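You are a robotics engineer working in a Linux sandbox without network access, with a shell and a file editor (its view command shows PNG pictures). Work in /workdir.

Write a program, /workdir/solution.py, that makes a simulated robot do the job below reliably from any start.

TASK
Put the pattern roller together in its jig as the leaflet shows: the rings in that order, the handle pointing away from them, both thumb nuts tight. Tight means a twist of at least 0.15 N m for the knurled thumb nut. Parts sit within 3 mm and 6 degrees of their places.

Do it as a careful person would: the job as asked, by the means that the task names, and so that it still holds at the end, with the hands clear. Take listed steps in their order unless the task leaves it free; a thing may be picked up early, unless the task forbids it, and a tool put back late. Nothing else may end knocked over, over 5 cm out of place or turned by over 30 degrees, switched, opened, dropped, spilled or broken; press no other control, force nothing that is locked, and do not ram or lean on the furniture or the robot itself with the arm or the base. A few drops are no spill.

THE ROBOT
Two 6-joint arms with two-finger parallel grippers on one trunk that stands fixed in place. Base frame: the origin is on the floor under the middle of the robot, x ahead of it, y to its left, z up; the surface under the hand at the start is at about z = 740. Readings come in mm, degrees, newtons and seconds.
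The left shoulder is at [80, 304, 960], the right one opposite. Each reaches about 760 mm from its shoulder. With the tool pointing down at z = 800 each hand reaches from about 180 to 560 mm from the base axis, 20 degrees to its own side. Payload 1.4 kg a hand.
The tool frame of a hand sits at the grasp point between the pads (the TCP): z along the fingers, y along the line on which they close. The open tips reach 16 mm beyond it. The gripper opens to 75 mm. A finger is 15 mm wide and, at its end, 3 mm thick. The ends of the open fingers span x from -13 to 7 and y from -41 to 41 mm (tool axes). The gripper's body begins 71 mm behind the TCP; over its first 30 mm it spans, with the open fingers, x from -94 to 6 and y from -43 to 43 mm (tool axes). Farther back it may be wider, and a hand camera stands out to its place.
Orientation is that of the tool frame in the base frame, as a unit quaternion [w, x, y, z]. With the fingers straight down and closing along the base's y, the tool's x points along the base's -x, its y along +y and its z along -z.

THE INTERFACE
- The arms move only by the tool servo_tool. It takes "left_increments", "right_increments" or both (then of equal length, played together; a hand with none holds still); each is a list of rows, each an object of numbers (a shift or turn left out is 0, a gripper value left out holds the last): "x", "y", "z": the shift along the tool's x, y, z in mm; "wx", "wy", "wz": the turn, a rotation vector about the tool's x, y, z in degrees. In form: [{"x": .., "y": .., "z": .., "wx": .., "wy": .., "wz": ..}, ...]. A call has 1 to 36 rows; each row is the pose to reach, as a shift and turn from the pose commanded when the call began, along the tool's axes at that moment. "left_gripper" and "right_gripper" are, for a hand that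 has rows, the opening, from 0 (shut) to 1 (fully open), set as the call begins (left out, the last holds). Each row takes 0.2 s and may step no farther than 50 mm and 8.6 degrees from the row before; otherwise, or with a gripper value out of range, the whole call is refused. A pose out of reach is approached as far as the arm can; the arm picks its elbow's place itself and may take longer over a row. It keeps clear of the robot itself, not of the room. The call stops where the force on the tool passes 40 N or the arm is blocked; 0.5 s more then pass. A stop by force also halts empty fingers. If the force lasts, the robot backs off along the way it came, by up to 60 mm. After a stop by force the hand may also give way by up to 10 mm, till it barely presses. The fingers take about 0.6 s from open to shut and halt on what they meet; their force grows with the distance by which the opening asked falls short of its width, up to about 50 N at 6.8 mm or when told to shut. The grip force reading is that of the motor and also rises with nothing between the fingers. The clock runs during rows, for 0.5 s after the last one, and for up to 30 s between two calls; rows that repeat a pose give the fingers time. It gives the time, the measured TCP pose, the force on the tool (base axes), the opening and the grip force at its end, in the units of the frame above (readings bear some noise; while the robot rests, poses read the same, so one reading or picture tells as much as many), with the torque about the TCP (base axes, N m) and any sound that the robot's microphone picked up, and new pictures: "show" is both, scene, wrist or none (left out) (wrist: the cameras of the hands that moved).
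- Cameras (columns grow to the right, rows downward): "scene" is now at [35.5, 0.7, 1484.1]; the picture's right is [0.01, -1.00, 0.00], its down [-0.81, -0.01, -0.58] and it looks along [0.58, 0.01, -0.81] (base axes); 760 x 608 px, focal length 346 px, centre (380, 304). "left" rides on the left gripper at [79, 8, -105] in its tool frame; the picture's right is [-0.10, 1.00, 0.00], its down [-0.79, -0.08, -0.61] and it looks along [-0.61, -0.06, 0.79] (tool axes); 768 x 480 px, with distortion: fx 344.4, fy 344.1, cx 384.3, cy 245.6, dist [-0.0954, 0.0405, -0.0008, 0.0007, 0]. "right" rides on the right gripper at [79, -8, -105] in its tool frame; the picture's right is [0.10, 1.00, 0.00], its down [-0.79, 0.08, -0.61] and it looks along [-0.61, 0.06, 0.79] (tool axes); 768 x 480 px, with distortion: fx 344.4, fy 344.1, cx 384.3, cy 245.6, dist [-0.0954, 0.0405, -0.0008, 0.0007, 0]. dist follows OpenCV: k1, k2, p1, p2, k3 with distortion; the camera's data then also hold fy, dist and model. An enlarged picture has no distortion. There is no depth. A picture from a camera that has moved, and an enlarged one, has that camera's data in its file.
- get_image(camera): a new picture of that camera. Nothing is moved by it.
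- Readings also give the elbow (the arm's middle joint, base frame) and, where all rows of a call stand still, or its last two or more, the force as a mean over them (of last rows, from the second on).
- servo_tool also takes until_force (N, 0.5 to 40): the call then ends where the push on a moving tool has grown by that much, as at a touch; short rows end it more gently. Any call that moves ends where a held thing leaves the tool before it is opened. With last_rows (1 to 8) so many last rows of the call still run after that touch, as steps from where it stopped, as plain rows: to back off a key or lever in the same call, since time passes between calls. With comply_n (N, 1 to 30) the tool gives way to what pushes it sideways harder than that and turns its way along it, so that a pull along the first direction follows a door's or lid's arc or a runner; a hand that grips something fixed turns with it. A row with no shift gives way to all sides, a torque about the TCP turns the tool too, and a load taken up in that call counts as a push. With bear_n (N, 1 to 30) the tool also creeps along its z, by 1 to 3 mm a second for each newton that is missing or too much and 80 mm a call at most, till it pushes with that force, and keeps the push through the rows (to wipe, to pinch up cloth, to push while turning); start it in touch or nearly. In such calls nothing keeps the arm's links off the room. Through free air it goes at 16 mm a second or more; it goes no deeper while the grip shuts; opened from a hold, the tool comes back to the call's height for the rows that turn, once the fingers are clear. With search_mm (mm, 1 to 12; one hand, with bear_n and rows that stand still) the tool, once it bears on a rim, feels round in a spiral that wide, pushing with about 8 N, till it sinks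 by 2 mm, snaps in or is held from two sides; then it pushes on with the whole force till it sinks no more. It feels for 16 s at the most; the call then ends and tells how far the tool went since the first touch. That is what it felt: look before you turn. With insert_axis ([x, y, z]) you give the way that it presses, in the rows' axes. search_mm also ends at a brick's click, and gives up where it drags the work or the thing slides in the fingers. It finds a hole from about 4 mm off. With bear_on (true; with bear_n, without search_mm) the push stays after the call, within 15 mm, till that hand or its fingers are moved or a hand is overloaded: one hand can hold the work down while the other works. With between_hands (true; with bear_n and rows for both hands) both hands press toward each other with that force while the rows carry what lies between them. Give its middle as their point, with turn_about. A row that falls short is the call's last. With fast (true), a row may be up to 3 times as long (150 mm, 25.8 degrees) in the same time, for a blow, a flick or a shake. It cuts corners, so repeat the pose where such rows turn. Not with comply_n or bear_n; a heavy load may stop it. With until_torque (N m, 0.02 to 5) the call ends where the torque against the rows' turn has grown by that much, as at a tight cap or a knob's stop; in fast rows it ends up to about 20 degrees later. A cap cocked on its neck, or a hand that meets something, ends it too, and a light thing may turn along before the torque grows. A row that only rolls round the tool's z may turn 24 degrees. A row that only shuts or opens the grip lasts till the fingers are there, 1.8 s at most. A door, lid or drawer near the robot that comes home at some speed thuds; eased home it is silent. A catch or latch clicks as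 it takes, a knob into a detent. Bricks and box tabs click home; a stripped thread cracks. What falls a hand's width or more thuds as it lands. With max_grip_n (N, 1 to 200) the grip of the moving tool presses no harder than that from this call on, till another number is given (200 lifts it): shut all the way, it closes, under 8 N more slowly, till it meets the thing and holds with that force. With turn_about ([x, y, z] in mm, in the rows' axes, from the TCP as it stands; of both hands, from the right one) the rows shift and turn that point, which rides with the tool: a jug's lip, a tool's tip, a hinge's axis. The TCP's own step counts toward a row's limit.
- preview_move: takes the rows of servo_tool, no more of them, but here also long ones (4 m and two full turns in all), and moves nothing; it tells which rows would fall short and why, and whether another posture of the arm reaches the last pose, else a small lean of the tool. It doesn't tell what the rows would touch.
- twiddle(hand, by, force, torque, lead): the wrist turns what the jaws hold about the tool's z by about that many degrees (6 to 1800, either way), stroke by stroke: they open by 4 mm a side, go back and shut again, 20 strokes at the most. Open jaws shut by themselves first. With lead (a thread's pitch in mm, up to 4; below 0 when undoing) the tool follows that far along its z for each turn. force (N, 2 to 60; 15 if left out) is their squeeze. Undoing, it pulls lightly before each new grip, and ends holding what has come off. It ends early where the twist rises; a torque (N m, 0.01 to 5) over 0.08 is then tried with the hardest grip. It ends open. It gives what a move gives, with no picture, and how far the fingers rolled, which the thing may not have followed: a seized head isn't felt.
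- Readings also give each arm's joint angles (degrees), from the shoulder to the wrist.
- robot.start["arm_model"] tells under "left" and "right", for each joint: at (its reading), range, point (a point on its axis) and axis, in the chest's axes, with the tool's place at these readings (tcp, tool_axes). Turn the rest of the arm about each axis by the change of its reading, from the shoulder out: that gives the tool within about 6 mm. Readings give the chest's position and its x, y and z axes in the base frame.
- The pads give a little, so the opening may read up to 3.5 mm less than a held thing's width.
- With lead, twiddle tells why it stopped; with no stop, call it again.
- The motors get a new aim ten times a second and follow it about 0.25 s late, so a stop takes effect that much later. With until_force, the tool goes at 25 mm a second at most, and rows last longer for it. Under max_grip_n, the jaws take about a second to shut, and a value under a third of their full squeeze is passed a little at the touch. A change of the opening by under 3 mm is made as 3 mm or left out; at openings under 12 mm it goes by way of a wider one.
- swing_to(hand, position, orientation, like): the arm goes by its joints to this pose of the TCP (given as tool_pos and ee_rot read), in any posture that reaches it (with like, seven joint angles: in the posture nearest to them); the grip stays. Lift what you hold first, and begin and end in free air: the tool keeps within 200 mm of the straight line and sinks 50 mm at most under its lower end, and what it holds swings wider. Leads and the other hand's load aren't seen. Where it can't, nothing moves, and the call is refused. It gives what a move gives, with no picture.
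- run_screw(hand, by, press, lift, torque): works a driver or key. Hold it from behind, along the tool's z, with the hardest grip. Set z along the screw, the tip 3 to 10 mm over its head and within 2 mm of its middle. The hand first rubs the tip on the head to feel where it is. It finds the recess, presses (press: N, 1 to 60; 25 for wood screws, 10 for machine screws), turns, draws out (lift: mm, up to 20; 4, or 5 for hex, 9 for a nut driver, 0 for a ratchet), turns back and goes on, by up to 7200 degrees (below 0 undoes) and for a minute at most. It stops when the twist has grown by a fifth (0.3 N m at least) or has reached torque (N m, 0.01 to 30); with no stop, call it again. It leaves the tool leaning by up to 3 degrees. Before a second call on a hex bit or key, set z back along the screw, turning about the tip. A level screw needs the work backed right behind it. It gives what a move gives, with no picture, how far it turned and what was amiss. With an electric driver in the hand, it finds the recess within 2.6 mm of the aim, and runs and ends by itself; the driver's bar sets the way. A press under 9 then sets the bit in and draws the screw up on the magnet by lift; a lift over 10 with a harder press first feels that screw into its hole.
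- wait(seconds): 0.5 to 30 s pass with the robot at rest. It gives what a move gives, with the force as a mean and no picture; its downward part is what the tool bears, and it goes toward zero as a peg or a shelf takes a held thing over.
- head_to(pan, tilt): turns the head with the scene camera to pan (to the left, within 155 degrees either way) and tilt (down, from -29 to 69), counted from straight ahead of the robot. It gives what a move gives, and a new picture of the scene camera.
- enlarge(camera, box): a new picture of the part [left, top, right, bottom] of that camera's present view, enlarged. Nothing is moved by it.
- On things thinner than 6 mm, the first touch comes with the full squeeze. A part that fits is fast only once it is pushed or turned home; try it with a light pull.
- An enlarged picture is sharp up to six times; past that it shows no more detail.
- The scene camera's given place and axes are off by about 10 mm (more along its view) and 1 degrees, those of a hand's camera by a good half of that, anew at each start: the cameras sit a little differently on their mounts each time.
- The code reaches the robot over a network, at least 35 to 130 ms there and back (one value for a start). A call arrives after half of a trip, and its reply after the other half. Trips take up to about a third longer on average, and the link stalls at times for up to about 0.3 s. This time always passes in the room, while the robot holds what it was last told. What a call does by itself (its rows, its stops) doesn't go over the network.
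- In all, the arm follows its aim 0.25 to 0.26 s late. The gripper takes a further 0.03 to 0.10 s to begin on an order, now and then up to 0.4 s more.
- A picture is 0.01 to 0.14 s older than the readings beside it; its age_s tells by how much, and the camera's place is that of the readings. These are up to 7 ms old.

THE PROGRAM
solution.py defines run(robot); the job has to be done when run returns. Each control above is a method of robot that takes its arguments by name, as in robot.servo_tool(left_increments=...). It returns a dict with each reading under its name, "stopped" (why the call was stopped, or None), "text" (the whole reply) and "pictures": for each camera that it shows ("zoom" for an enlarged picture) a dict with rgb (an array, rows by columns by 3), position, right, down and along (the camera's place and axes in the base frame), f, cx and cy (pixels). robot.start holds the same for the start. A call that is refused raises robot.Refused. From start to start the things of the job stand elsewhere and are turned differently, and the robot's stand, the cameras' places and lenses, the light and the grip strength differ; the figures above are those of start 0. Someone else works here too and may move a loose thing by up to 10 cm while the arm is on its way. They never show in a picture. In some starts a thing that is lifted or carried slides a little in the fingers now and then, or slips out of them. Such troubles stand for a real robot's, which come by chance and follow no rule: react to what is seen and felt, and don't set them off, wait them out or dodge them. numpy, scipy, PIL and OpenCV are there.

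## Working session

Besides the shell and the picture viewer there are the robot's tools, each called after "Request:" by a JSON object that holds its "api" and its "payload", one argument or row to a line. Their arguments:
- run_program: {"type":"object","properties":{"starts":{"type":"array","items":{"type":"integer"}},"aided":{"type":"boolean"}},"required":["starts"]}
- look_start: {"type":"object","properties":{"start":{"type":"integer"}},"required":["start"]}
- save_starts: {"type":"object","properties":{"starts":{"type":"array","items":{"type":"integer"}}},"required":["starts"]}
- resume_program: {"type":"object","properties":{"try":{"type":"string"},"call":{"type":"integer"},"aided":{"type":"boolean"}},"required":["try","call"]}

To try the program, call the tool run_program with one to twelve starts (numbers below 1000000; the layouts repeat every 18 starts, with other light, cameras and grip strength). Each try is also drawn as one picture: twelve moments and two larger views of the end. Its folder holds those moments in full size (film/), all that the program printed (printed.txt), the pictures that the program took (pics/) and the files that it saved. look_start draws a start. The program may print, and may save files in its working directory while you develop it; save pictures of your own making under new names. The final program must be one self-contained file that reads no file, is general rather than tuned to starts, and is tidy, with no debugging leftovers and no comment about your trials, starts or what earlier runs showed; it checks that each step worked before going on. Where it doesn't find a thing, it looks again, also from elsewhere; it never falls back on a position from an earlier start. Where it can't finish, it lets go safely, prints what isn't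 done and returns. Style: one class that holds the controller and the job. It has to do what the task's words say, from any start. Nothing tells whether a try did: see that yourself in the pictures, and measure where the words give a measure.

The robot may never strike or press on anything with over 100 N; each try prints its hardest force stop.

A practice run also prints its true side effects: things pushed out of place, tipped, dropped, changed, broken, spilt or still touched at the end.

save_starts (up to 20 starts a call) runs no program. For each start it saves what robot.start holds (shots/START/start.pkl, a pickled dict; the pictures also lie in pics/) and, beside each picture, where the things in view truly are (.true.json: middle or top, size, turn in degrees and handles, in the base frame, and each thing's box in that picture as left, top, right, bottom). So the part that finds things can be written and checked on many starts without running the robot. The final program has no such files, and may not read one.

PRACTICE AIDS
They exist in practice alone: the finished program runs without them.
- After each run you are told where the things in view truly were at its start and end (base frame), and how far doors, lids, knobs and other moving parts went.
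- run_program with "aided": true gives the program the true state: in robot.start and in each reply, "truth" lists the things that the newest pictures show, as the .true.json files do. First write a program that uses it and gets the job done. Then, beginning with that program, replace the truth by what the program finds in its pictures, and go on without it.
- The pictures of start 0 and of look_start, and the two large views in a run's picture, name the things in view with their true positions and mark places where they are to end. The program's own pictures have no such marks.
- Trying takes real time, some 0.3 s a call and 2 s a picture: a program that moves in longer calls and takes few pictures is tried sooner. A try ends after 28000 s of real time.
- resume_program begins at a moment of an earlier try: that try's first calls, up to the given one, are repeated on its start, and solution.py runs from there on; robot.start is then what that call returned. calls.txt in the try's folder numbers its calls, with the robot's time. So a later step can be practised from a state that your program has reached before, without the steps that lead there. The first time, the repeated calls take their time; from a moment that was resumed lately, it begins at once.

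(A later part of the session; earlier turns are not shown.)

```bash
cd /workdir; cat src/g_plan.py src/h_move.py
```

```text
    # ---------------------------------------------------------------- keeping clear

    @staticmethod
    def stamp(maps, things, rises):
        """Height maps, one for each margin, with the things added: grown sideways by it and upward by the rise."""
        maps = maps.copy()
        for form, pose in things:
            for planes, points in zip(form.planes, form.solids):
                normal = planes[:, :3] @ pose[:3, :3].T
                corners = (carry(pose, points)[:, :2] - FLOOR_PLAN[:, 0, 0]) / CELL
                window = tuple(slice(max(0, int(low) - 22), max(0, int(high) + 22))
                               for low, high in zip(corners.min(0), corners.max(0)))
                spare = normal @ pose[:3, 3] - planes[:, 3] - np.moveaxis(FLOOR_PLAN, 0, -1)[window] @ normal[:, :2].T
                steep = np.where(abs(normal[:, 2]) < 1e-6, 1e-6, normal[:, 2])
                for plan, margin, rise in zip(maps, MARGINS, rises):
                    bound = (spare + margin * norm(normal[:, :2], axis=1) + rise * abs(steep)) / steep
                    top, bottom = bound[..., steep > 0].min(-1), bound[..., steep < 0].max(-1)
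                    plan[window] = np.where(top >= bottom, np.maximum(plan[window], top), plan[window])
        return maps

    def map_room(self, *more):
        rises = np.maximum(MARGINS - 12, 0)
        table = (TABLE + rises[:, None, None] + 0 * FLOOR_PLAN[0]).astype(np.float32)
        things = [(form, EYE) for form in (BOARD, FITTINGS, CLUTTER, *more)]
        self.room = self.stamp(table, things + [(TRUNK, self.base)], rises)

    def relief(self, without=None, seated=None):
        """The height maps of the room as it is, or without a part, or with other parts seated.

        Each has two layers: one for points that would pass beneath the seated handle, one for all higher ones."""
        seated = self.seated if seated is None else seated
        parts = [part for part in seated if part.name != 'handle'] + self.parts
        low = self.stamp(self.room, [(FRAME, JIG), *self.placed(parts, without)], MARGINS / 2)
        high = self.stamp(low, self.placed(part for part in seated if part.name == 'handle'), MARGINS / 2)
        return np.stack([low, high], 1)

    @staticmethod
    def cloud(opening, load=None):
        """Points on the hand and its load, each with how far it has to stay above things."""
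        fingers = [FINGER_CRUST * (1, side, 1) + (0, side * opening / 2, 0) for side in (1, -1)]
        points = np.vstack([PALM_CRUST, *fingers])
        points = np.c_[points, np.interp(points[:, 2], (-90, 0), (6, .4))]
        if load:
            skin = carry(load.pose, KINDS[load.name].form.skin)
            points = np.vstack([points, np.c_[skin, np.full(len(skin), -1)]])
        return points.astype(np.float32)

    @staticmethod
    def margin(points, maps):
        """For each set of points, the widest of the margins that it keeps; 0 if none."""
        cells = (points[..., 2] > HEADROOM).astype(np.int32)
        for k, size in enumerate(maps.shape[2:]):
            cells = cells * size + ((points[..., k] - FLOOR_PLAN[k, 0, 0]) / CELL + .5).astype(np.int32).clip(0, size - 1)
        kept, (owner, point) = np.full(len(points), MARGINS[-1]), np.nonzero(points[..., 2] < maps[-1].take(cells))
        cells, height = cells[owner, point], points[owner, point, 2]
        for plan, less in zip(maps[::-1], [*MARGINS[-2::-1], 0]):
            kept[owner[height < plan.take(cells)]] = less
        return kept

    def leeway(self, arm, angles, cloud, maps):
        """The margins that hand, wrist and forearm keep at these joint readings."""
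        tools, kept = (arm.bias @ self.forward(arm, angles)).astype(np.float32), np.zeros(len(angles))
        for k in range(0, len(tools), 100):
            points = carry(tools[k:k + 100], cloud[:, :3])
            points[..., 2] -= cloud[:, 3]
            kept[k:k + 100] = self.margin(points, maps)
        elbow, wrist, hand = ((self.base @ frame)[:, None, :3, 3] for frame in self.links(arm.side, angles)[2:5])
        spine = np.stack([wrist, (wrist + hand) / 2, .8 * wrist + .2 * elbow, .6 * wrist + .4 * elbow], 1)
        belly = (spine + loop(-36, 26, sides=6)).reshape(len(angles), 24, 3)
        return kept * (self.margin(belly, maps) >= 12)

    def rate(self, arm, stages, cloud, maps):
        """From 0 to 1: how much play joints and hand have at the worst of the stages, for each choice of poses."""
        shape_of, stages = stages[0].shape[:-2], [tools.reshape(-1, 4, 4) for tools in stages]
        key = (stages[0][:, :3] * (100, 100, 100, 2) + .137).round().reshape(-1, 12) @ np.cos(np.arange(12.) ** 2)
        _, first, copies = np.unique(key.round(6), return_index=True, return_inverse=True)
        quality, postures = 1. * (stages[0][first, 2, 2] < .1), np.zeros((len(stages), len(first), 6))
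        for angles, tools in zip(postures, stages):
            live = quality > 0
            angles[live] = self.backward(arm, tools[first[live]])
            spare = np.minimum(angles - LOWEST, HIGHEST - angles).min(1)
            quality = np.minimum(quality, np.sqrt(np.clip((spare - 2) / 22, 0, 1)))
        ease = np.ones(len(first))
        for angles in postures:
            live = quality * ease > 0
            kept = self.leeway(arm, angles[live], cloud, maps)
            ease[live] = np.minimum(ease[live], np.interp(kept, (0, 2, 4, 7, 12), (0, .25, .6, .9, 1)))
        for name, tool in self.shunned:
            if name == arm.name:
                for tools in stages:
                    ease[norm((tools[first] - tool)[:, :3] / (.4, .4, .4, 25), axis=(1, 2)) < 1] *= .3
        return (quality * ease)[copies].reshape(shape_of)

    # ---------------------------------------------------------------- choosing grasps

    @staticmethod
    def grasps(name, pose):
        """Poses of the tool in the frame of a part that lies so, with the fingertips just clear of its support.

        A part that leans on an edge also gets shallower ones."""
        known = KINDS[name]
        up = pose[2, :3]
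        upright = known.round and abs(up[2]) > .7
        up = UP * np.sign(up[2]) if upright else up
        grasps = (known.holds[:, None] @ turn(1, np.arange(0, 360, 5)) @ shift(-PAD)).reshape(-1, 4, 4)
        grasps = grasps[(grasps[:, :3, 2] @ up < -.55) & (abs(grasps[:, :3, 1] @ up) < .3)]
        heights = known.form.corners @ up
        tips = np.array([(x, side * (known.width / 2 + 8), 16) for x in (-7, 6.5) for side in (1, -1)])
        clear = np.array([[1.4]] if abs(pose[2, :3]).max() > .99 else [[1.4], [.45 * np.ptp(heights)]])
        lift = np.maximum(heights.min() + clear, heights.max() - 26) - (carry(grasps, tips) @ up).min(1)
        lift = np.maximum(lift, 0)
        return (shift(lift[..., None] * up) @ grasps)[upright | (lift < 7) | (name == 'plate')]

    def rate_picks(self, arm, tools, opening, maps):
        stages = [tools @ shift(0, 0, -back) for back in (0, 14, 30, STANDOFF)] + [shift(0, 0, LIFT) @ tools] * bool(opening)
        quality = self.rate(arm, stages, self.cloud(opening), maps)
        sight = np.vstack([np.linspace(arm.mount[:3, 3] - back * UP, PAD, 40)[:-4] for back in (16, STANDOFF)])
        quality[quality > 0] *= np.interp(self.margin(carry(tools[quality > 0], sight), maps), (0, 2, 7), (.15, .6, 1))
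        return quality

    def rate_seats(self, arm, step, grasps, maps):
        """The quality of seating a part held by each of the grasps, for each of its twin poses."""
        known = KINDS[step.name]
        tools = (step.pose @ known.twins)[None] @ grasps[:, None]
        hover = TIP + 8 + known.half - step.pose[2, 3]
        stages = [shift(0, 0, rise) @ tools for rise in np.linspace(step.drop, hover, 3)]
        stages += [stages[0] @ shift(0, 0, -back) for back in (25, STANDOFF)]
        quality = self.rate(arm, stages, self.cloud(known.width + 8), maps)
        lean = np.degrees(np.arccos(-tools[..., 2, 2].clip(-1, 1))) * np.sign(tools[..., 2, 0] * -1)
        return quality * (1 - .003 * abs(lean - 22)) * (1 - .002 * norm(carry(grasps, PAD[None])[..., :2], axis=-1))

    def pick_options(self, name, pose, maps):
        """The grasps for a loose part and, for each arm, their qualities and the openings they need."""
        grasps, options = self.grasps(name, pose), []
        for arm in self.arms:
            openings = KINDS[name].width + np.array([15, 8])
            quality = np.array([share * self.rate_picks(arm, pose @ grasps, opening, maps)
                                for share, opening in zip((1, .7), openings)])
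            options.append((arm, quality.max(0), openings[quality.argmax(0)]))
        return grasps, options

    def ease_of_picking(self, name, pose, maps):
        return max(quality.max(initial=0) for _, quality, _ in self.pick_options(name, pose, maps)[1])

    def plan_direct(self, part, step):
        """The best way to take a loose part straight to its seat."""
        maps, plans = self.relief(part), [Record(quality=0.)]
        grasps, options = self.pick_options(part.name, part.pose, maps)
        for arm, quality, openings in options:
            live = np.flatnonzero(quality)
            if len(live):
                both = quality[live] * self.rate_seats(arm, step, grasps[live], maps).max(1)
                k = live[both.argmax()]
                plans.append(Record(quality=both.max(), arm=arm, part=part, grasp=grasps[k], opening=openings[k]))
        return finest(plans)

    def free_spots(self, name, attitude, count, maps):
        """Poses on the board, in this attitude and turned at random, that have room around them."""
        form = KINDS[name].form
        height = -carry(attitude, form.corners)[:, 2].min()
        places = self.dice.uniform((-130, -360, height), (130, 360, height), (8 * count, 3))
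        spots = shift(places) @ turn(2, self.dice.uniform(0, 360, len(places))) @ attitude
        skin = carry(spots, form.skin)
        inside = (abs(skin[..., :2]) < (135, 365)).all((1, 2))
        room = self.margin(np.hstack([skin * (1, 1, 0) + z * UP for z in (3, HEADROOM + 3)]), maps)
        return spots[inside & (room >= 12)][:count]

    def plan_relay(self, part, step):
        """The best way to lay a loose part down elsewhere, so that it can be taken to its seat from there."""
        known = KINDS[part.name]
        now, later = self.relief(part), self.relief(part, STEPS[:step.index])
        grasps, options = self.pick_options(part.name, part.pose, now)
        best = Record(quality=0.)
        for attitude in turn(0, [0, 90, 180, 270] if part.name == 'handle' else [0, 180]):
            next_grasps = self.grasps(part.name, attitude)
            onward = [self.rate_seats(arm, step, next_grasps, later).max(1) for arm in self.arms]
            if not np.any(onward) or not any(((attitude @ grasps)[quality > 0, 2, 2] < -.55).any() for _, quality, _ in options):
                continue
            for spot in self.free_spots(part.name, attitude, 120, later):
                plan = Record(quality=0.)
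                for arm, quality, openings in options:
                    live = self.dice.permutation(np.flatnonzero(quality > best.quality))[:60]
                    both = quality[live] * self.rate_picks(arm, spot @ grasps[live], known.width + 10, later)
                    if both.max(initial=0) > plan.quality:
                        k = live[both.argmax()]
                        plan = Record(quality=both.max(), arm=arm, part=part, grasp=grasps[k], opening=openings[k],
                                      spot=spot, carry_out=self.relay)
                second = 0.
                for arm, quality in zip(self.arms, onward) if plan.quality > best.quality else ():
                    live = self.dice.permutation(np.flatnonzero(quality > best.quality))[:120]
                    both = quality[live] * self.rate_picks(arm, spot @ next_grasps[live], known.width + 15, later)
                    second = max(second, both.max(initial=0))
                plan.quality = min(plan.quality, second)
                best = finest([best, plan])
                if best.quality > .6:
                    return best
        return best

    def plan_drag(self, part):
        """The best way to drag a loose part, with a corner of the shut fingertips in its hole, to a freer place."""
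        form, maps, best = KINDS[part.name].form, self.relief(part), Record(quality=0.)
        plumb = (part.pose @ (25 * (part.name == 'plate'), 0, 0, 1))[:3] + np.arange(30, 0, -.2)[:, None] * UP
        hole = plumb[(depth(form, carry(inv(part.pose), plumb)) < 0).argmax()]
        tilts = (turn(0, [-45, -35, -25, 25, 35, 45])[:, None] @ turn(1, [130, 140, 150, 210, 220])).reshape(-1, 4, 4)
        tools = (turn(2, np.arange(0, 360, 10))[:, None] @ tilts).reshape(-1, 4, 4)
        tips = carry(tools, np.vstack([finger.solids[0] for finger in FINGERS.values()]))
        corner = tips[np.arange(len(tips)), tips[..., 2].argmin(1)]
        tools, edges = shift(hole + HOVER * UP - corner) @ tools, tips - corner[:, None]
        starts = [self.rate_picks(arm, tools, 0, maps) for arm in self.arms]
        for way in lathe((0, 35), (0, 60), (0, 90), sides=14):
            spot, track = shift(way) @ part.pose, shift(np.linspace(way / 6, way, 6))
            if (abs(spot[:2, 3]) > np.maximum(abs(part.pose[:2, 3]) + 1, (135, 365))).any():
                continue
            if not self.margin(carry(track @ part.pose, form.skin) + 4 * UP, maps).all():
                continue
            flare = (edges @ unit(way) / (edges[..., 2] + .01)).max(1)
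            worth = self.ease_of_picking(part.name, spot, maps) * np.interp(flare, (.7, 2.5), (1, .1))
            for arm, start in zip(self.arms, starts):
                live = np.argsort(-worth * start)[:30]
                onward = self.rate_picks(arm, track[1::2, None] @ tools[live], 0, maps).min(0)
                quality = worth[live] * np.minimum(start[live], onward)
                best = finest([best, Record(quality=quality.max(), arm=arm, part=part, opening=0, spot=spot,
                                            grasp=inv(part.pose) @ tools[live[quality.argmax()]], carry_out=self.drag)])
        return best

    def plan_detour(self, part, step):
        """The best way to get a loose part to a better place. A nut would tip over if it were dragged."""
        plan = self.plan_relay(part, step)
        return plan if plan.quality > .1 or part.name == 'nut' else finest([plan, self.plan_drag(part)])

    # ---------------------------------------------------------------- moving

    def rows(self, arm, angles):
        tools = self.links(arm.side, np.vstack([self.motors(arm) - arm.scatter, angles]))[-1] @ shift(TOOL)
        steps = gap(EYE, inv(tools[0]) @ tools[1:])
        return [dict(zip(('x', 'y', 'z', 'wx', 'wy', 'wz'), map(float, step))) for step in steps]

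    def servo(self, arm, rows, **options):
        """Plays the rows. Any stop but a wanted one is a setback."""
        self.state = self.robot.servo_tool(**{arm.name + '_increments': rows}, **options)
        if self.state['stopped']:
            arm.scatter = np.zeros(6)
        if arm.held and self.width(arm) < KINDS[arm.held.name].width / 2:
            arm.held = None
            raise RuntimeError('it slipped out of the fingers')
        if self.state['stopped'] and not any(name.startswith('until') for name in options):
            raise RuntimeError(self.state['stopped'])

    def width(self, arm):
        return self.state[arm.name + '_gripper_width']

    def grip(self, arm, opening, force=GRIP_FORCE):
        self.servo(arm, [{}], max_grip_n=force, **{arm.name + '_gripper': min(1., float(opening) / 75)})

    def strides(self, arm, path):
        """The lengths and turns of the tool's steps along a path of joint readings."""
        tools = self.links(arm.side, path)[-1] @ shift(TOOL)
        return norm(gap(tools[:-1], tools[1:]).reshape(-1, 2, 3), axis=2).T

    def densify(self, arm, corners):
        legs = [corners[0][None]]
        for one, two in zip(corners, corners[1:]):
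            length, angle = self.strides(arm, np.linspace(one, two, 6)).sum(1)
            legs.append(np.linspace(one, two, int(max(length / 8, angle / 2.5) + 1.99))[1:])
        return np.vstack([*legs, corners[-1]])

    def follow(self, arm, path, pace, spin=6.5, pushing=False, **options):
        """Leads the arm along a path of joint readings, by at most the pace (mm) and spin in a row.

        The arm lands with some scatter. Only what it misses beyond that is made up for in the next move,
        and nothing of what it misses while pushing."""
        length, angle = self.strides(arm, path)
        clock = np.r_[0, np.cumsum(np.maximum(length / pace, angle / spin) + 1e-6)]
        ticks = np.linspace(0, clock[-1], int(clock[-1]) + 2)[1:]
        aims = np.array([np.interp(ticks, clock, joint) for joint in path.T]).T
        link, lead = path[0, 0], -arm.play
        for aim in aims:
            if abs(aim[0] - link) > .04:
                link, lead = aim[0], BACKLASH * np.sign(aim[0] - link)
            aim[0] += lead
        for piece in np.array_split(aims, len(aims) // 30 + 1):
            link = self.angles(arm)[0]
            self.servo(arm, self.rows(arm, np.vstack([piece, piece[-1]])), **options)
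            motors = self.motors(arm)
            for motor in *piece[:0 if self.state['stopped'] else -2, 0], motors[0]:
                link = np.clip(link, motor - BACKLASH, motor + BACKLASH)
            arm.play = link - motors[0]
            if self.state['stopped']:
                return
            arm.doubt += .15 + (.08 * length.sum() + .2 * angle.sum()) ** 2
            gain = 0 if pushing else arm.doubt / (arm.doubt + 1)
            arm.scatter, arm.doubt = (1 - gain) * (motors - piece[-1]), (1 - gain) * arm.doubt

    def joint_path(self, arm, tools):
        """The joint readings that lead from where the hand is through poses of the tool."""
        path = self.backward(arm, np.array([self.tool(arm), *tools]))
        return path - path[0] + self.angles(arm)

    def line(self, arm, tool):
        start = self.tool(arm)
        return self.joint_path(arm, [moved(start, gap(start, tool) * share) for share in np.linspace(0, 1, 13)[1:]])

    def glide(self, arm, tool, pace=10., **options):
        self.follow(arm, self.line(arm, tool), pace, **options)

    def miss(self, arm, tool):
        return norm(gap(self.tool(arm), tool) * (1, 1, 1, .4, .4, .4))

    def reach(self, arm, tool, tolerance=1., pace=10.):
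        """Glides to a pose and makes up for what the soft joints fall short by."""
        for _ in range(4):
            if self.miss(arm, tool) > tolerance:
                self.glide(arm, tool, pace)
            if self.miss(arm, tool) > 9:
                break
        if self.miss(arm, tool) > tolerance + 2.5:
            self.shunned.append((arm.name, tool))
            raise RuntimeError(f"the {arm.name} hand can't get to its place")

    def allowed(self, arm, path):
        """Whether the robot would follow a path of joint readings, keeping clear of its own body."""
        rows = self.rows(arm, path[np.linspace(0, len(path) - 1, 13)[1:].astype(int)])
        return 'fall short' not in self.robot.preview_move(**{arm.name + '_increments': rows})['text']

    def travel(self, arm, goal, anyway=False):
        """Takes the arm to joint readings by the route that keeps clearest of everything. Tells whether it could."""
        maps, cloud = self.relief(), self.cloud(self.width(arm), arm.held)
        start, drawn_back = self.joint_path(arm, [self.tool(arm) @ shift(0, 0, -STANDOFF)])
        routes = []
        for trial, level in enumerate([0, 110, 170, 200, 240, 290, *self.dice.uniform(150, 300, 30)]):
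            ends = np.array([drawn_back if trial > 5 and trial % 2 else start, goal])
            tools = arm.bias @ self.forward(arm, ends)
            rises = np.maximum(level - tools[:, 2, 3], 0)[:, None]
            vias = ends + self.backward(arm, shift(rises * UP) @ tools) - self.backward(arm, tools)
            vias += self.dice.normal(0, 8, vias.shape) * (trial > 5)
            vias = np.where(rises > 0, vias.clip(LOWEST + 4, HIGHEST - 4), ends)
            path = self.densify(arm, [start, ends[0], *vias, goal])
            kept = self.leeway(arm, path, cloud, maps)
            routes.append((np.interp(kept, (0, *MARGINS), (300, 40, 20, 10, 3, 1)).sum(), path, kept))
            if trial >= 5 and min(routes, key=lambda route: route[0])[2][3:].all():
                break
        routes.sort(key=lambda route: route[0])
        for k, (cost, path, kept) in enumerate(routes + routes[:anyway]):
            if k == len(routes) or cost < routes[0][0] + 250 and self.allowed(arm, path):
                roomy = np.convolve(np.pad(kept, 3, 'edge'), np.ones(6) / 6, 'valid')[1:-1]
                braking = 4 + 3 * np.arange(len(roomy))[::-1]
                self.follow(arm, path, np.minimum(np.interp(roomy, (4, 22), (8, 36)), braking))
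                return True
        return False

    def go_to(self, arm, tool, onward):
        """Parks the other arm and takes this one to a pose from which it can glide on to another.

        Tells whether it could; if not, the pose is shunned from now on."""
        for other in self.arms:
            if other is not arm:
                self.park(other)
        if self.travel(arm, self.backward(arm, tool)) and self.allowed(arm, self.line(arm, onward)):
            self.reach(arm, tool, 3.)
            return True
        self.shunned.append((arm.name, onward))
        return False

    def park(self, arm):
        if abs(self.angles(arm) - PARKED).max() > 6:
            self.travel(arm, PARKED, anyway=True)
```

```bash
cd /workdir; cat src/i_look.py src/j_work.py
```

```text
    # ---------------------------------------------------------------- looking around

    def scene_view(self, pan, tilt):
        self.state = self.robot.head_to(pan=pan, tilt=tilt)
        corners = np.array([(x, y, BOARD_HEIGHT) for x in (200, 780) for y in (-560, 600)])
        return self.mosaic(self.as_view(self.state['pictures']['scene']), corners)

    def survey(self, step=None):
        """Parks the arms and finds the board and the loose parts with the scene camera, also a step's on its rod."""
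        for arm in self.arms:
            self.park(arm)
        for pan, tilt in (0, 55), (10, 48), (-10, 62):
            view = self.scene_view(pan, tilt)
            board = self.find_board(view)
            if board is not None:
                break
        else:
            raise RuntimeError('the board is not to be seen')
        view.pose = inv(board) @ view.pose
        view.rgb *= self.white_gain(view)
        if not any(arm.sights for arm in self.arms):
            self.base = inv(board)
            self.map_room(self.find_leaflet(view))
        earlier, self.parts = self.parts, []
        threaded = step and self.find_on_rod(view, step, self.world()[1:])
        if threaded is not None:
            self.parts.append(Record(name=step.name, pose=threaded))
        for name in KINDS:
            screens, wanted = self.world()[1:], self.missing(name)
            found = self.detect(view, name, wanted, screens)
            found += [(.7, part.pose) for part in earlier
                      if part.name == name and not self.on_rod(part.pose) and self.covered(view, part, screens) > .4
                      and all(norm(gap(part.pose, other)[:3]) > 12 for _, other in found)]
            self.parts += [Record(name=name, pose=pose) for _, pose in sorted(found, key=lambda item: -item[0])[:wanted]]

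    def covered(self, view, part, screens):
        """The share of a part that the screens hide."""
        return self.hidden(view.pose[:3, 3], carry(part.pose, KINDS[part.name].form.skin), screens, -.5).mean()

    def missing(self, name):
        return KINDS[name].count - sum(thing.name == name for thing in self.parts + self.seated)

    def forget(self, part):
        self.parts = [other for other in self.parts if other is not part]

    def viewpoints(self, arm, target, elbows=(55, 130)):
        """Joint readings, well above the work and within a range of the elbow, from which the hand sees the target."""
        postures = self.dice.uniform((-45, -20, elbows[0], 0, 60, -103), (70, 80, elbows[1], 80, 120, 103), (20000, 6))
        tools = self.forward(arm, postures)
        seen = (inv(tools @ self.mount(arm)) @ (*target, 1))[:, :3]
        fit = (abs(seen[:, :2] / abs(seen[:, 2:]) - (0, -.15)) < (.7, .35)).all(1) & (seen[:, 2] > 0) & (seen[:, 2] < 480)
        floor = np.where(norm(tools[:, :2, 3] - JIG[:2, 3], axis=1) < 120, 195, 110)
        postures = postures[fit & (tools[:, 2, 3] > floor) & (tools[:, 2, 3] < 230) & (tools[:, 2, 2] < -.75)][:400]
        return postures[self.leeway(arm, postures, self.cloud(75), self.relief()) == MARGINS[-1]]

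    def learn_arm(self, arm):
        """Looks at the jig from postures far apart, some near full stretch, to learn where the hand truly is."""
        tried = []
        self.grip(arm, 75)
        for wanted, elbows in (4, (55, 130)), (6, (30, 38)):
            postures = self.viewpoints(arm, JIG[:3, 3] + 40 * UP, elbows)
            while len(postures) and len(arm.sights) < wanted and len(tried) < wanted + 6:
                apart = norm((postures[:, None] - (tried or postures.mean(0)[None])) * (3, 1, 1, 1, 1, 1), axis=2).min(1)
                tried.append(postures[apart.argmax() if tried else apart.argmin()])
                if self.travel(arm, tried[-1]) and (arm.fingers or self.sight_fingers(arm)):
                    self.take_bearings(arm)
            if len(arm.sights) < 3:
                raise RuntimeError(f"the {arm.name} hand can't take its bearings")
        self.park(arm)

    def search(self, name):
        """Looks for a part that the scene camera doesn't show, with the hands' cameras."""
        for x, y in (100, 20), (100, 130), (100, -110), (0, 260), (0, -260), (-100, 0), (130, 340), (130, -340):
            arm = self.arms[y < 50]
            postures = self.viewpoints(arm, (x, y, 0))
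            tools = arm.bias @ self.forward(arm, postures[np.argsort(-abs(postures[:, 5]))[:3]])
            if not any(self.go_to(arm, tool, tool) for tool in tools):
                continue
            self.take_bearings(arm)
            view = self.hand_view(arm)
            view.rgb *= self.white_gain(view)
            for _, pose in self.detect(view, name, 1, self.world()[1:] + self.fingers(arm)):
                self.parts.append(Record(name=name, pose=pose))
                return
        raise RuntimeError('it is nowhere to be seen')

    def close_view(self, arm, name, pose, *more):
        corners = carry(pose, KINDS[name].form.corners)
        return self.hand_view(arm, np.vstack([corners - 6, corners + 6, *more]))

    def measure(self, arm, part):
        """A loose part's pose as seen from close by, and the view."""
        view, screens = self.close_view(arm, part.name, part.pose), self.world(part)[1:]
        if self.covered(view, part, screens) > .75:
            return part.pose, view
        pose, share = self.refine(view, part.name, [part.pose], screens + self.fingers(arm))
        if share < .6:
            self.forget(part)
            self.doubted.append(part.pose[:3, 3])
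            raise RuntimeError('it is not where it was')
        return pose, view

    def inspect(self, arm, part):
        pose, view = self.measure(arm, part)
        part.pose = self.settle(view, part.name, pose, -UP, 2.5)

    def check_hold(self, arm, view=None):
        """Measures how the part sits between the pads, which let it slide and swivel but keep it square to them."""
        held, tool = arm.held, self.tool(arm)
        view = view or self.close_view(arm, held.name, tool @ held.pose)
        view = Record(**{**vars(view), 'pose': self.mount(arm)})
        screens = [(FRAME, JIG), *self.fingers(arm), *self.placed(self.seated)]
        screens = [(form, inv(tool) @ pose) for form, pose in screens]
        square = moved(held.planned, gap(held.planned, held.pose) * (1, 1, 1, 0, 1, 0))
        askew = .3 if 'ring' in held.name else 1.5
        for swivels, slack in ([0], askew), (range(-60, 61, 10), askew), ([0], 8):
            guesses = shift(PAD) @ turn(1, swivels) @ shift(-PAD) @ square
            pose, share = self.refine(view, held.name, guesses, screens, (4, 4, 4, slack, 8, slack), held.squash)
            if share > .5:
                held.pose = pose
                return
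        raise RuntimeError("it doesn't sit in the fingers as it should")

    def gauge_squash(self, arm, before):
        """Finds how much the grip narrows a rubber ring, which makes it look farther away than just before."""
        held, eye = arm.held, self.mount(arm)[:3, 3]
        view, scale = self.close_view(arm, held.name, self.tool(arm) @ held.pose), 1.
        for _ in range(3):
            self.check_hold(arm, view)
            scale = np.clip(scale * norm(before[:3, 3] - eye) / norm(held.pose[:3, 3] - eye), .94, .99)
            held.squash = EYE - (1 - scale) * np.outer(*[np.r_[held.pose[1, :3], 0]] * 2)

    def sight_rods(self, arm, anchor, view, screens):
        """Corrects a trusted bias of the arm by where the view shows the rods.

        The joints' play is small: what goes beyond it is the frame leaning in its jig, and isn't followed."""
        things = self.fixed()[1:] + self.placed(part for part in self.seated if part.name == 'plate')
        screens = screens + self.fingers(arm) + self.placed(part for part in self.seated if part.name != 'plate')
        slide, pivot = self.seek(view, things, 3, screens)[1], JIG[:3, 3] + (SHOULDER + 10) * UP
        motion, share, _ = self.fit([view], [(form, slide @ pose) for form, pose in things], pivot,
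                                    (1, 1, 1, .25, .25, .25), screens, (8, 5, 3, 2, 2))
        if share > .35:
            error = gap(motion @ slide @ shift(pivot), shift(pivot))
            arm.bias = nudge(error * min(1, 2 / norm(error[:3])), pivot) @ anchor
            view.pose = arm.bias @ inv(anchor) @ view.pose

    def check_aim(self, arm, anchor):
        """Measures the held part and the rods in one close picture."""
        arm.bias = anchor
        view = self.close_view(arm, arm.held.name, self.tool(arm) @ arm.held.pose, ROD_ENDS)
        self.check_hold(arm, view)
        self.sight_rods(arm, anchor, view, self.carried(arm))

    # ---------------------------------------------------------------- handling the parts

    def approach(self, plan):
        """Takes the hand to a part as planned. Tells whether it did; if not, the plan no longer fits."""
        arm, part, planned = plan.arm, plan.part, plan.part.pose
        self.grip(arm, plan.opening)
        if not self.go_to(arm, planned @ plan.grasp @ shift(0, 0, -STANDOFF), planned @ plan.grasp):
            return False
        self.take_bearings(arm)
        for back, tolerance, pace in (16, 1.5, 10), (0, .8, 5):
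            self.inspect(arm, part)
            if norm(gap(planned, part.pose) * (1, 1, 1, .6, .6, .6)) > 7:
                return False
            self.reach(arm, part.pose @ plan.grasp @ shift(0, 0, -back), tolerance, pace)
        return True

    def pick(self, plan):
        """Takes up a part, unless the plan no longer fits. Tells whether it did."""
        arm, part = plan.arm, plan.part
        if not self.approach(plan):
            return False
        before = inv(self.tool(arm)) @ self.measure(arm, part)[0] if 'ring' in part.name else None
        self.grip(arm, 0, 45 if part.name == 'handle' else GRIP_FORCE)
        if abs(self.width(arm) - KINDS[part.name].width + 1.5) > 4:
            self.release(arm, plan.opening)
            raise RuntimeError('the fingers missed it')
        arm.held = Record(name=part.name, planned=inv(plan.grasp), pose=inv(plan.grasp), squash=EYE)
        self.forget(part)
        if before is not None:
            self.gauge_squash(arm, before)
        self.lift(arm)
        self.check_hold(arm)
        return True

    def on_rod(self, pose):
        """Whether a part's hole is over one of the rods."""
        return min(norm(pose[:2, 3] - JIG[:2, 3] - (0, y)) for y in (ROUND_ROD, 0, SQUARE_ROD)) < 5

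    def lift(self, arm):
        pose = self.tool(arm) @ arm.held.pose
        rise = TIP + 8 + KINDS[arm.held.name].half - pose[2, 3] if self.on_rod(pose) else LIFT
        self.glide(arm, shift(0, 0, rise) @ self.tool(arm), 6.)

    def release(self, arm, opening):
        """Opens the fingers and draws them back. Gives the part that they held."""
        part = arm.held and Record(name=arm.held.name, pose=self.tool(arm) @ arm.held.pose)
        arm.held = None
        self.parts += [part] if part else []
        self.grip(arm, opening)
        self.glide(arm, self.tool(arm) @ shift(0, 0, -STANDOFF))
        return part

    def lay_down(self, arm, spots):
        """Lays the held part on the best of the spots, as low as the fingertips allow."""
        opening, tools = KINDS[arm.held.name].width + 10, spots @ inv(arm.held.pose)
        cloud = self.cloud(opening)
        spare = (carry(tools, cloud[:, :3])[..., 2] - cloud[:, 3]).min(1)
        tools = shift(np.clip(.8 - spare, .5, 8)[:, None] * UP) @ tools
        for _ in range(min(6, len(spots))):
            quality = self.rate_picks(arm, tools, opening, self.relief())
            tool = tools[quality.argmax()]
            if quality.any() and self.go_to(arm, shift(0, 0, 25) @ tool, tool):
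                break
        else:
            raise RuntimeError('there is no place to lay it down')
        self.take_bearings(arm)
        self.reach(arm, tool, 1.5, 5.)
        self.inspect(arm, self.release(arm, opening))

    def relay(self, plan):
        if self.pick(plan):
            self.lay_down(plan.arm, plan.spot[None])

    def drag(self, plan):
        """Presses a corner of the fingertips lightly into a part's hole and drags the part along."""
        arm, part, way = plan.arm, plan.part, plan.spot[:3, 3] - plan.part.pose[:3, 3]
        if self.approach(plan):
            track = shift(np.linspace(0, way + 6 * unit(way), 9) - (HOVER + 5) * UP)
            self.follow(arm, self.joint_path(arm, track @ part.pose @ plan.grasp), 2.5, pushing=True)
            part.pose = shift(way) @ part.pose
            self.glide(arm, self.tool(arm) @ shift(0, 0, -STANDOFF))
            self.inspect(arm, part)

    def fetch(self, step):
        """Takes up a part for the step, first laying it elsewhere if it can't go to its seat from where it is."""
        for _ in range(8):
            if not any(part.name == step.name for part in self.parts):
                self.search(step.name)
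            parts = [part for part in self.parts if part.name == step.name]
            parts = [part for part in parts if self.on_rod(part.pose)] or parts
            plan = finest(self.plan_direct(part, step) for part in parts)
            if plan.quality < .2:
                detour = finest(self.plan_detour(part, step) for part in parts)
                if detour.quality > 1.5 * plan.quality:
                    detour.carry_out(detour)
                    continue
            if not plan.quality:
                raise RuntimeError('no hand can take it to its seat')
            if self.pick(plan):
                return plan.arm
        raise RuntimeError('it could not be taken up')

    def thread(self, arm, step):
        """Leads the held part over its rod, feeling for the hole at the stud's tip and shoulder, and lets go.

        A ring fits closely. It is canted till its upper rim leans on the stud, which centres the lower one."""
        known = KINDS[step.name]
        lowest = step.pose[2, 3] - known.half + step.drop

        def holding(underside, aside=(0, 0), cant=0.):
            tool = shift(0, 0, underside + known.half - seat[2, 3]) @ seat @ inv(arm.held.pose)
            along, across = np.cross(tool[:3, 1], UP), tool[:3, 1]
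            offset = (aside[0] - 1.4 * cant) * along + aside[1] * across
            return nudge(np.r_[offset, -CANT * cant * across], np.r_[seat[:2, 3], underside]) @ tool

        def height():
            return (self.tool(arm) @ arm.held.pose)[2, 3] - known.half

        def line_up(underside, aside):
            for _ in range(4):
                self.glide(arm, holding(underside, aside), 5.)
                self.check_aim(arm, anchor)
                if norm(gap(self.tool(arm), holding(underside, aside)) * (1, 1, .4, .3, .3, .3)) < .9:
                    break

        def sink(underside, aside, pace):
            levels = np.linspace(height(), max(underside, lowest), 12)
            cants = np.interp(levels - SHOULDER, (-9, -3.5, 2.5, 3.5), (0, 1, 1, 0)) * ('ring' in step.name)
            tools = [holding(level, aside, cant) for level, cant in zip(levels, cants)]
            self.follow(arm, self.joint_path(arm, tools), pace, 1.5, pushing=True)
            self.check_hold(arm)
            return height() < levels[-1] + 2.3

        for _ in range(6):
            quality = self.rate_seats(arm, step, inv(arm.held.pose)[None], self.relief())[0]
            seat = step.pose @ known.twins[quality.argmax()]
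            if quality.any() and self.go_to(arm, holding(TIP + 10), holding(lowest)):
                break
        else:
            raise RuntimeError("it can't be seated as it is held")
        self.take_bearings(arm)
        anchor = arm.bias
        self.check_aim(arm, anchor)
        for rim in step.rims:
            for aside in FEELERS:
                line_up(rim + 3.5, aside)
                if sink(rim - 4.5, aside, 1.5) and (lowest > rim - 7 or sink(rim - 10, aside, 2.5)):
                    break
            else:
                raise RuntimeError("it won't go over the rod")
        for _ in range(10):
            if height() < lowest + 2.3:
                break
            if not sink(height() - (12 if step.name == 'handle' else 25), (0, 0), 4.):
                self.glide(arm, holding(height() + 3), 4.)
                self.take_bearings(arm)
        self.check_seat(arm, self.release(arm, known.width + 8), step)

    def check_seat(self, arm, part, step):
        """Finds how far down its rod the part has gone."""
        corners = carry(part.pose, KINDS[step.name].form.corners)
        view = self.close_view(arm, step.name, step.pose, corners)
        pose = self.find_on_rod(view, step, self.world(part)[1:] + self.fingers(arm))
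        if pose is None:
            raise RuntimeError('it is not to be seen on its rod')
        part.pose = pose
```

```bash
cd /workdir; cat src/k_nuts.py src/y_main.py src/z_debug.py
```

```text
    # ---------------------------------------------------------------- the thumb nuts

    @staticmethod
    def around(nut, lean, headings):
        """Poses of the tool with the pads on the knurl of an upright nut."""
        return shift(nut[:3, 3] + 3 * UP) @ turn(2, headings) @ turn(1, 180 - lean) @ shift(.5, 0, -10)

    def plan_strokes(self, part, step):
        """The arm, lean and span of headings with which a nut is best turned."""
        maps, cloud, headings = self.relief(part), self.cloud(NUT_OPENING), np.arange(180, -181, -10)
        plans = []
        for arm in self.arms:
            for lean in range(5, 56, 5):
                top, bottom = (self.around(pose, lean, headings) for pose in (part.pose, step.pose))
                quality = self.rate(arm, [bottom, top, top @ shift(0, 0, -25)], cloud, maps)
                for count in range(5, 19):
                    worst = np.lib.stride_tricks.sliding_window_view(quality, count).min(1)
                    k = worst.argmax()
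                    plans.append(Record(quality=worst[k] * count ** .5 * (1 - abs(lean - 12) / 60), arm=arm, lean=lean,
                                        headings=np.linspace(headings[k], headings[k + count - 1], 4 * count - 3)))
        return finest(plans)

    def sight_nut(self, arm, part, step):
        """Takes the hand's bearings on the frame and gives the nut's height above its seat."""
        self.take_bearings(arm)
        view = self.close_view(arm, 'nut', part.pose, ROD_ENDS)
        self.sight_rods(arm, arm.bias, view, self.placed(self.parts))
        pose = self.find_on_rod(view, step, self.world(part)[1:] + self.fingers(arm))
        if pose is None:
            raise RuntimeError('it is not to be seen on its stud')
        part.pose = pose
        return pose[2, 3] - step.pose[2, 3]

    def stroke(self, plan, part, force, spin, **limit):
        """Grips a nut, turns it clockwise, lets go and turns back. Gives how far it turned, and if it met the limit."""
        arm, tools = plan.arm, self.around(part.pose, plan.lean, plan.headings)
        self.reach(arm, tools[0], 1.5, 5.)
        self.grip(arm, 0, force)
        if abs(self.width(arm) - KINDS['nut'].width) > 4:
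            self.grip(arm, NUT_OPENING)
            raise RuntimeError('the fingers missed it')
        self.follow(arm, self.joint_path(arm, tools[1:]), 20., spin, **limit)
        stopped, end = bool(self.state['stopped']), (tools[:, :3, 1] @ self.tool(arm)[:3, 1]).argmax()
        self.grip(arm, NUT_OPENING)
        self.follow(arm, self.joint_path(arm, tools[end::-1]), 40., 13., fast=True)
        return plan.headings[0] - plan.headings[end], stopped

    def screw(self, part, step):
        """Runs a nut down its stud, stroke by stroke, till a new stroke meets the full twist at once."""
        for _ in range(6):
            plan = self.plan_strokes(part, step)
            arm, (first, last) = plan.arm, self.around(part.pose, plan.lean, plan.headings[[0, -1]])
            self.grip(arm, NUT_OPENING)
            if plan.quality and self.go_to(arm, first @ shift(0, 0, -25), last):
                break
        else:
            raise RuntimeError('no hand can turn it')
        height = top = self.sight_nut(arm, part, step)
        unseen = total = 0.
        while total / 360 < top - height + 3:
            if height - (unseen + np.ptp(plan.headings)) / 360 > .9:
                turned, stopped = self.stroke(plan, part, 15, 8.)
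            else:
                turned, stopped = self.stroke(plan, part, 40, 4., until_torque=TIGHT)
            unseen, total = unseen + turned, total + max(turned, 60)
            if stopped or unseen > 300:
                height, unseen = self.sight_nut(arm, part, step), 0.
            if stopped and turned < 18 and height < 1.2:
                self.glide(arm, self.tool(arm) @ shift(0, 0, -25))
                return
        raise RuntimeError("it won't go down and get tight")

    # ---------------------------------------------------------------- the job

    def __init__(self, robot):
        self.robot, self.state, self.dice = robot, robot.start, np.random.default_rng(0)
        self.base = shift(-480, 0, -BOARD_HEIGHT)
        self.parts, self.seated, self.shunned, self.doubted = [], [], [], []
        self.arms = [self.new_arm('left', -1), self.new_arm('right', 1)]
        self.map_room()

    def prepare(self):
        self.survey()
        for arm in self.arms:
            self.learn_arm(arm)

    def clear_the_way(self):
        """Moves the parts away that the growing roller would shut in. A part may need two moves."""
        for name in 2 * list(KINDS):
            last = [step for step in STEPS if step.name == name][-1]
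            for part in [part for part in self.parts if part.name == name and norm(part.pose[:2, 3] - JIG[:2, 3]) < 220]:
                now, later = (self.ease_of_picking(name, part.pose, self.relief(part, seated))
                              for seated in ([], STEPS[:last.index]))
                if later <= np.clip(now - .1, 0, .3):
                    plan = self.plan_detour(part, last)
                    if plan.quality > later:
                        plan.carry_out(plan)

    def arrived(self, step):
        """The loose part that has got to the step's seat, if any."""
        for part in self.parts:
            offset = part.pose[:3, 3] - step.pose[:3, 3]
            if part.name == step.name and norm(offset[:2]) < 3 and offset[2] < step.home:
                return part

    def install(self, step):
        for _ in range(4):
            part = self.arrived(step)
            if part:
                if step.name == 'nut':
                    self.screw(part, step)
                self.forget(part)
                self.seated.append(Record(name=step.name, pose=step.pose))
                return
            self.thread(self.fetch(step), step)
        raise RuntimeError("it won't go home")

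    def let_go(self):
        """Frees the hands: a part on its rod is left there, any other is laid on the board."""
        for arm in self.arms:
            if arm.held:
                name, pose = arm.held.name, self.tool(arm) @ arm.held.pose
                if self.on_rod(pose) and pose[2, 3] - KINDS[name].half < STEPS[len(self.seated)].rims[-1] - 5:
                    self.release(arm, KINDS[name].width + 8)
                else:
                    self.lift(arm)
                    attitudes, maps = turn(0, [0, 90, 180, 270] if name == 'handle' else [0, 180]), self.relief()
                    self.lay_down(arm, np.vstack([self.free_spots(name, attitude, 300, maps) for attitude in attitudes]))

    def persist(self, what, action, step=None):
        """Carries out an action, looking at everything anew after each setback. Tells whether it was done."""
        for attempt in range(5):
            try:
                if attempt:
                    self.let_go()
                    self.survey(step)
                action()
                return True
            except (RuntimeError, self.robot.Refused) as setback:
                print(f'{what}: {setback}')
        return False

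    def assemble(self):
        """Takes the leaflet's steps, then tries the first nut again, which the second may have eased."""
        for step in STEPS[len(self.seated):]:
            if not self.persist(f'Step {step.index + 1}, {step.name}', lambda: self.install(step), step):
                return False
        return self.persist('Trying the first nut', lambda: self.screw(self.seated[-2], STEPS[-2]))

    def build(self):
        done = self.persist('Preparing', self.prepare)
        if done:
            self.persist('Making room', self.clear_the_way, STEPS[0])
            done = self.assemble()
        try:
            self.let_go()
            for arm in self.arms:
                self.park(arm)
        except (RuntimeError, self.robot.Refused) as setback:
            print(f'Clearing the hands: {setback}')
        left = ', '.join(step.name for step in STEPS[len(self.seated):]) or 'the last check of the first nut'
        print('The roller is put together and both nuts are tight.' if done else f'Not done: {left}.')


def run(robot):
    Roller(robot).build()


# ================= development only =================
import os, pickle, time, traceback, base64, zlib
np.set_printoptions(precision=1, suppress=True, linewidth=220)
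OUT = open('out.txt', 'w')
T0 = time.time()
DBG = Record(view=None, n=0, fits=[], truth=None, seeks=[])
def LOG(*a):
    print(*a, file=OUT, flush=True)
def desc(T):
    return '%s h%.0f l%.0f r%.0f' % (T[:3, 3], np.degrees(np.arctan2(-T[0, 1], T[1, 1])), np.degrees(np.arcsin(-T[2, 0].clip(-1, 1))), np.degrees(np.arcsin(T[2, 1].clip(-1, 1))))
def pdesc(T):
    return '%s ax%s yaw%.1f' % (T[:3, 3], np.degrees(np.arcsin(T[:2, 2].clip(-1, 1))) * np.sign(T[2, 2]), np.degrees(np.arctan2(T[1, 0], T[0, 0])))
def snap(self, tag, things, screens=()):
    v = DBG.view; DBG.n += 1
    im = np.clip(v.rgb, 0, 255).astype(np.uint8).copy()
    try:
        for u in self.project(v, self.outline(v, things, screens)[0])[0]: cv2.circle(im, tuple((u * 16).astype(int)), 14, (0, 255, 0), -1, cv2.LINE_AA, 4)
    except Exception: pass
    cv2.putText(im, '%d %s' % (DBG.n, tag), (5, 25), 0, .8, (255, 255, 255), 2)
    cv2.imwrite('d%03d.jpg' % DBG.n, im[..., ::-1], [1, 80])
    return '#%d' % DBG.n
def true_of(name, near):
    T = DBG.truth
    if not T: return ''
    T = T['things'] if isinstance(T, dict) else T
    for t in T:
        if 'board' in t['name']: DBG.board = np.array([*t['centre'][:2], 752])
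    c = [t for t in T if name.split()[0] in t['name']]
    if not c or not hasattr(DBG, 'board'): return ''
    t = min(c, key=lambda t: norm(t['centre'] - DBG.board - near))
    return 'TRUE %s t%s y%s' % (t['centre'] - DBG.board - JIG[:3, 3] * (near[2] > 60), t.get('tilt'), t.get('yaw'))
def wrap(name, after=None, before=None):
    inner = getattr(Roller, name)
    def outer(self, *a, **k):
        if before: before(self, *a, **k)
        mark = len(DBG.fits)
        try:
            r = inner(self, *a, **k)
        except RuntimeError as e:
            LOG('%6.1f !! %s: %s' % (self.state['time_s'], name, e), np.array(DBG.fits[mark:][-4:]) * 100)
            if name in ('inspect', 'check_hold'): LOG('    ', snap(self, 'FAILED ' + name, self.placed(self.parts) + self.carried(a[0]), self.fingers(a[0])))
            raise
        if after:
            m = after(self, r, *a, **k)
            if m: LOG('%6.1f %s:' % (self.state['time_s'], name), m, (np.array(DBG.fits[mark:][-3:]) * 100).round().astype(int) if DBG.fits[mark:] else '')
        return r
    setattr(Roller, name, outer)
def keep(self, r, *a, **k): DBG.view = r
wrap('hand_view', keep); wrap('scene_view', keep)
wrap('fit', lambda self, r, *a, **k: DBG.fits.append(r[1]))
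wrap('seek', lambda self, r, *a, **k: DBG.seeks.append(r[0]))
wrap('survey', lambda self, r, *a: snap(self, 'survey', self.world()) + ' ' + '; '.join('%s %s' % (p.name, p.pose[:3, 3].round()) for p in self.parts))
def bearings_before(self, arm, *a): DBG.tool = self.tool(arm)
wrap('take_bearings', lambda self, r, arm: '%s %s off %s bias %s q3 %.0f v %s' % (arm.name, r, gap(DBG.tool, self.tool(arm)), gap(inv(arm.bias) @ self.tool(arm), self.tool(arm))[:3], self.angles(arm)[2], arm.errors[24:].round()) + ('' if r else snap(self, 'bearings', self.world())), bearings_before)
wrap('detect', lambda self, r, view, name, wanted, screens: '%s %s' % (name, [(round(s, 2), p[:3, 3].round()) for s, p in r]) if len(r) < wanted or any(s < .78 for s, _ in r) else None)
wrap('sight_fingers', lambda self, r, arm: str(arm.errors[18:24]))
def inspect_before(self, arm, part): DBG.pose = part.pose
wrap('inspect', lambda self, r, arm, part: '%s %s moved %s %s %s' % (part.name, pdesc(part.pose), gap(DBG.pose, part.pose), snap(self, 'inspect', [(KINDS[part.name].form, part.pose)], self.fingers(arm)), true_of(part.name, part.pose[:3, 3])), inspect_before)
def hold_before(self, arm, view=None): DBG.hold = arm.held.pose
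wrap('check_hold', lambda self, r, arm, view=None: None if view else '%s slid %s w %.1f F %s %s %s' % ('SINK ' + pdesc(inv(JIG) @ self.tool(arm) @ arm.held.pose) if DBG.pushing else '', gap(DBG.hold, arm.held.pose)[[0, 1, 2, 4]], self.width(arm), np.array(self.state[arm.name + '_wrist_force']).round(), snap(self, 'hold', self.carried(arm), self.fingers(arm)), true_of(arm.held.name, (self.tool(arm) @ arm.held.pose)[:3, 3])), hold_before)
wrap('check_aim', lambda self, r, arm, anchor: '%s corr %s slid %s F %s %s %s' % (pdesc(inv(JIG) @ self.tool(arm) @ arm.held.pose), gap(anchor @ inv(arm.bias) @ self.tool(arm), self.tool(arm))[:3], gap(DBG.hold, arm.held.pose)[[0, 1, 2, 4]], np.array(self.state[arm.name + '_wrist_force']).round(), snap(self, 'aim', [(FRAME, JIG)] + self.placed(self.seated) + self.carried(arm), self.fingers(arm)), true_of(arm.held.name, (self.tool(arm) @ arm.held.pose)[:3, 3])), bearings_before)
def rod_before(self, *a): DBG.seeks.clear()
wrap('find_on_rod', lambda self, r, view, step, screens: '%s score %.2f at seat %.2f median %.2f %s %s' % (None if r is None else (r[2, 3] - step.pose[2, 3]), max(DBG.seeks), DBG.seeks[0], np.median(DBG.seeks), snap(self, 'rod', [(KINDS[step.name].form, step.pose if r is None else r)], screens), true_of(step.name, (step.pose)[:3, 3])), rod_before)
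wrap('approach', lambda self, r, plan: None if r else 'NO', lambda self, plan: LOG('       plan %s %s q%.2f open %s %s %s' % (plan.part.name, plan.arm.name, plan.quality, plan.opening, desc(plan.part.pose @ plan.grasp), '' if not hasattr(plan, 'spot') else plan.carry_out.__name__ + ' to ' + pdesc(plan.spot))))
wrap('release', None, lambda self, arm, opening: LOG('       release at', desc(self.tool(arm)), pdesc(self.tool(arm) @ arm.held.pose) if arm.held else ''))
def follow_before(self, arm, path, pace, *a, **k):
    DBG.pushing = k.get('pushing')
    if np.ndim(pace): LOG('       travel %s to %s pace %s' % (arm.name, desc(arm.bias @ self.forward(arm, path[-1])), np.percentile(pace, (0, 25, 50)).round()))
wrap('follow', None, follow_before)
wrap('reach', lambda self, r, arm, tool, *a: 'miss %s' % gap(self.tool(arm), tool) if self.miss(arm, tool) > (a[0] if a else 1) + .3 else None)
wrap('servo', lambda self, r, arm, *a, **k: ' '.join(x for x in self.state if 'reach' in x))
wrap('sight_nut', lambda self, r, *a: 'height %.2f' % r)
wrap('plan_strokes', lambda self, r, *a: 'q%.2f %s lean %s %s' % (r.quality, r.arm.name, r.lean, r.headings[[0, -1]]) if r.quality else 'none')
wrap('stroke', lambda self, r, plan, part, *a, **k: '%s %s | %s | %s' % (a, (float(r[0]), r[1]), DBG.stroke, true_of('nut', part.pose[:3, 3])))
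def stroke_after(self, r, arm, path, *a, **k):
    if a and np.ndim(a[0]) == 0 and a[0] == 20: DBG.stroke = 'at %s T %s F %s w %.1f %s %s' % (desc(inv(JIG) @ self.tool(arm) @ shift(-.5, 0, 10)), (np.array(self.state[arm.name + '_ft_torque']) * 100).round(), np.array(self.state[arm.name + '_wrist_force']).round(), self.width(arm), str(self.state['stopped'])[:50], true_of('frame', JIG[:3, 3] + 70 * UP))
wrap('follow', stroke_after)
wrap('gauge_squash', lambda self, r, arm, before: 'scale %.3f' % np.linalg.det(arm.held.squash))
wrap('allowed', lambda self, r, *a: None if r else 'NO')
wrap('go_to', lambda self, r, *a: None if r else 'NO')
wrap('thread'); wrap('fetch'); wrap('lay_down'); wrap('screw')
def checkpoint(self, step):
    LOG('===== step', step.index, step.name, 'time %.1f real %.0f' % (self.state['time_s'], time.time() - T0), true_of('frame', JIG[:3, 3] + 70 * UP))
    arms = [{k: v for k, v in vars(a).items() if k != 'lens'} | {'lens': Record(f=a.lens.f, centre=a.lens.centre)} for a in self.arms]
    if not os.path.exists('state%02d.pkl' % step.index): pickle.dump(dict(base=self.base, parts=self.parts, seated=len(self.seated), arms=arms, leaflet=DBG.leaflet, time=self.state['time_s']), open('state%02d.pkl' % step.index, 'wb'))
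wrap('install', None, checkpoint)
def keep_leaflet(self, r, *a): DBG.leaflet = r
wrap('find_leaflet', keep_leaflet)
class Spy:
    def __init__(self, robot): self.robot = robot
    def __getattr__(self, name):
        f = getattr(self.robot, name)
        if name in ('start', 'Refused'): return f
        def call(**k):
            r = f(**k)
            for line in r.get('text', '').split('\n'):
                if 'sound' in line or 'heard' in line: LOG('       SOUND', line)
            if r.get('truth'): DBG.truth = r['truth']
            return r
        return call
RESUME = None
def resume(robot):
    s = pickle.loads(zlib.decompress(base64.b64decode(RESUME)))
    self = Roller.__new__(Roller)
    self.robot, self.state, self.dice, self.shunned = robot, robot.start, np.random.default_rng(0), []; self.doubted = []
    self.base, self.parts, self.seated, self.arms = s['base'], s['parts'], [Record(name=t.name, pose=t.pose) for t in STEPS[:s['seated']]], [Record(**a) for a in s['arms']]
    for a in self.arms: a.errors = np.r_[a.errors, 0, 0, 0][:27]; vars(a).setdefault('play', 0.); vars(a).setdefault('scatter', np.zeros(6)); vars(a).setdefault('doubt', 1.)
    DBG.leaflet = s['leaflet']; self.map_room(s['leaflet'])
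    if 'left_tool_pos' not in self.state: self.state = robot.wait(seconds=.5)
    return self
def run(robot):
    try:
        if RESUME:
            self = resume(Spy(robot))
            print(self.assemble())
            for arm in self.arms: self.park(arm)
        else:
            Roller(Spy(robot)).build()
    except Exception:
        LOG(traceback.format_exc()); print('CRASH', traceback.format_exc().splitlines()[-1])
    LOG('real %.0f' % (time.time() - T0))
```

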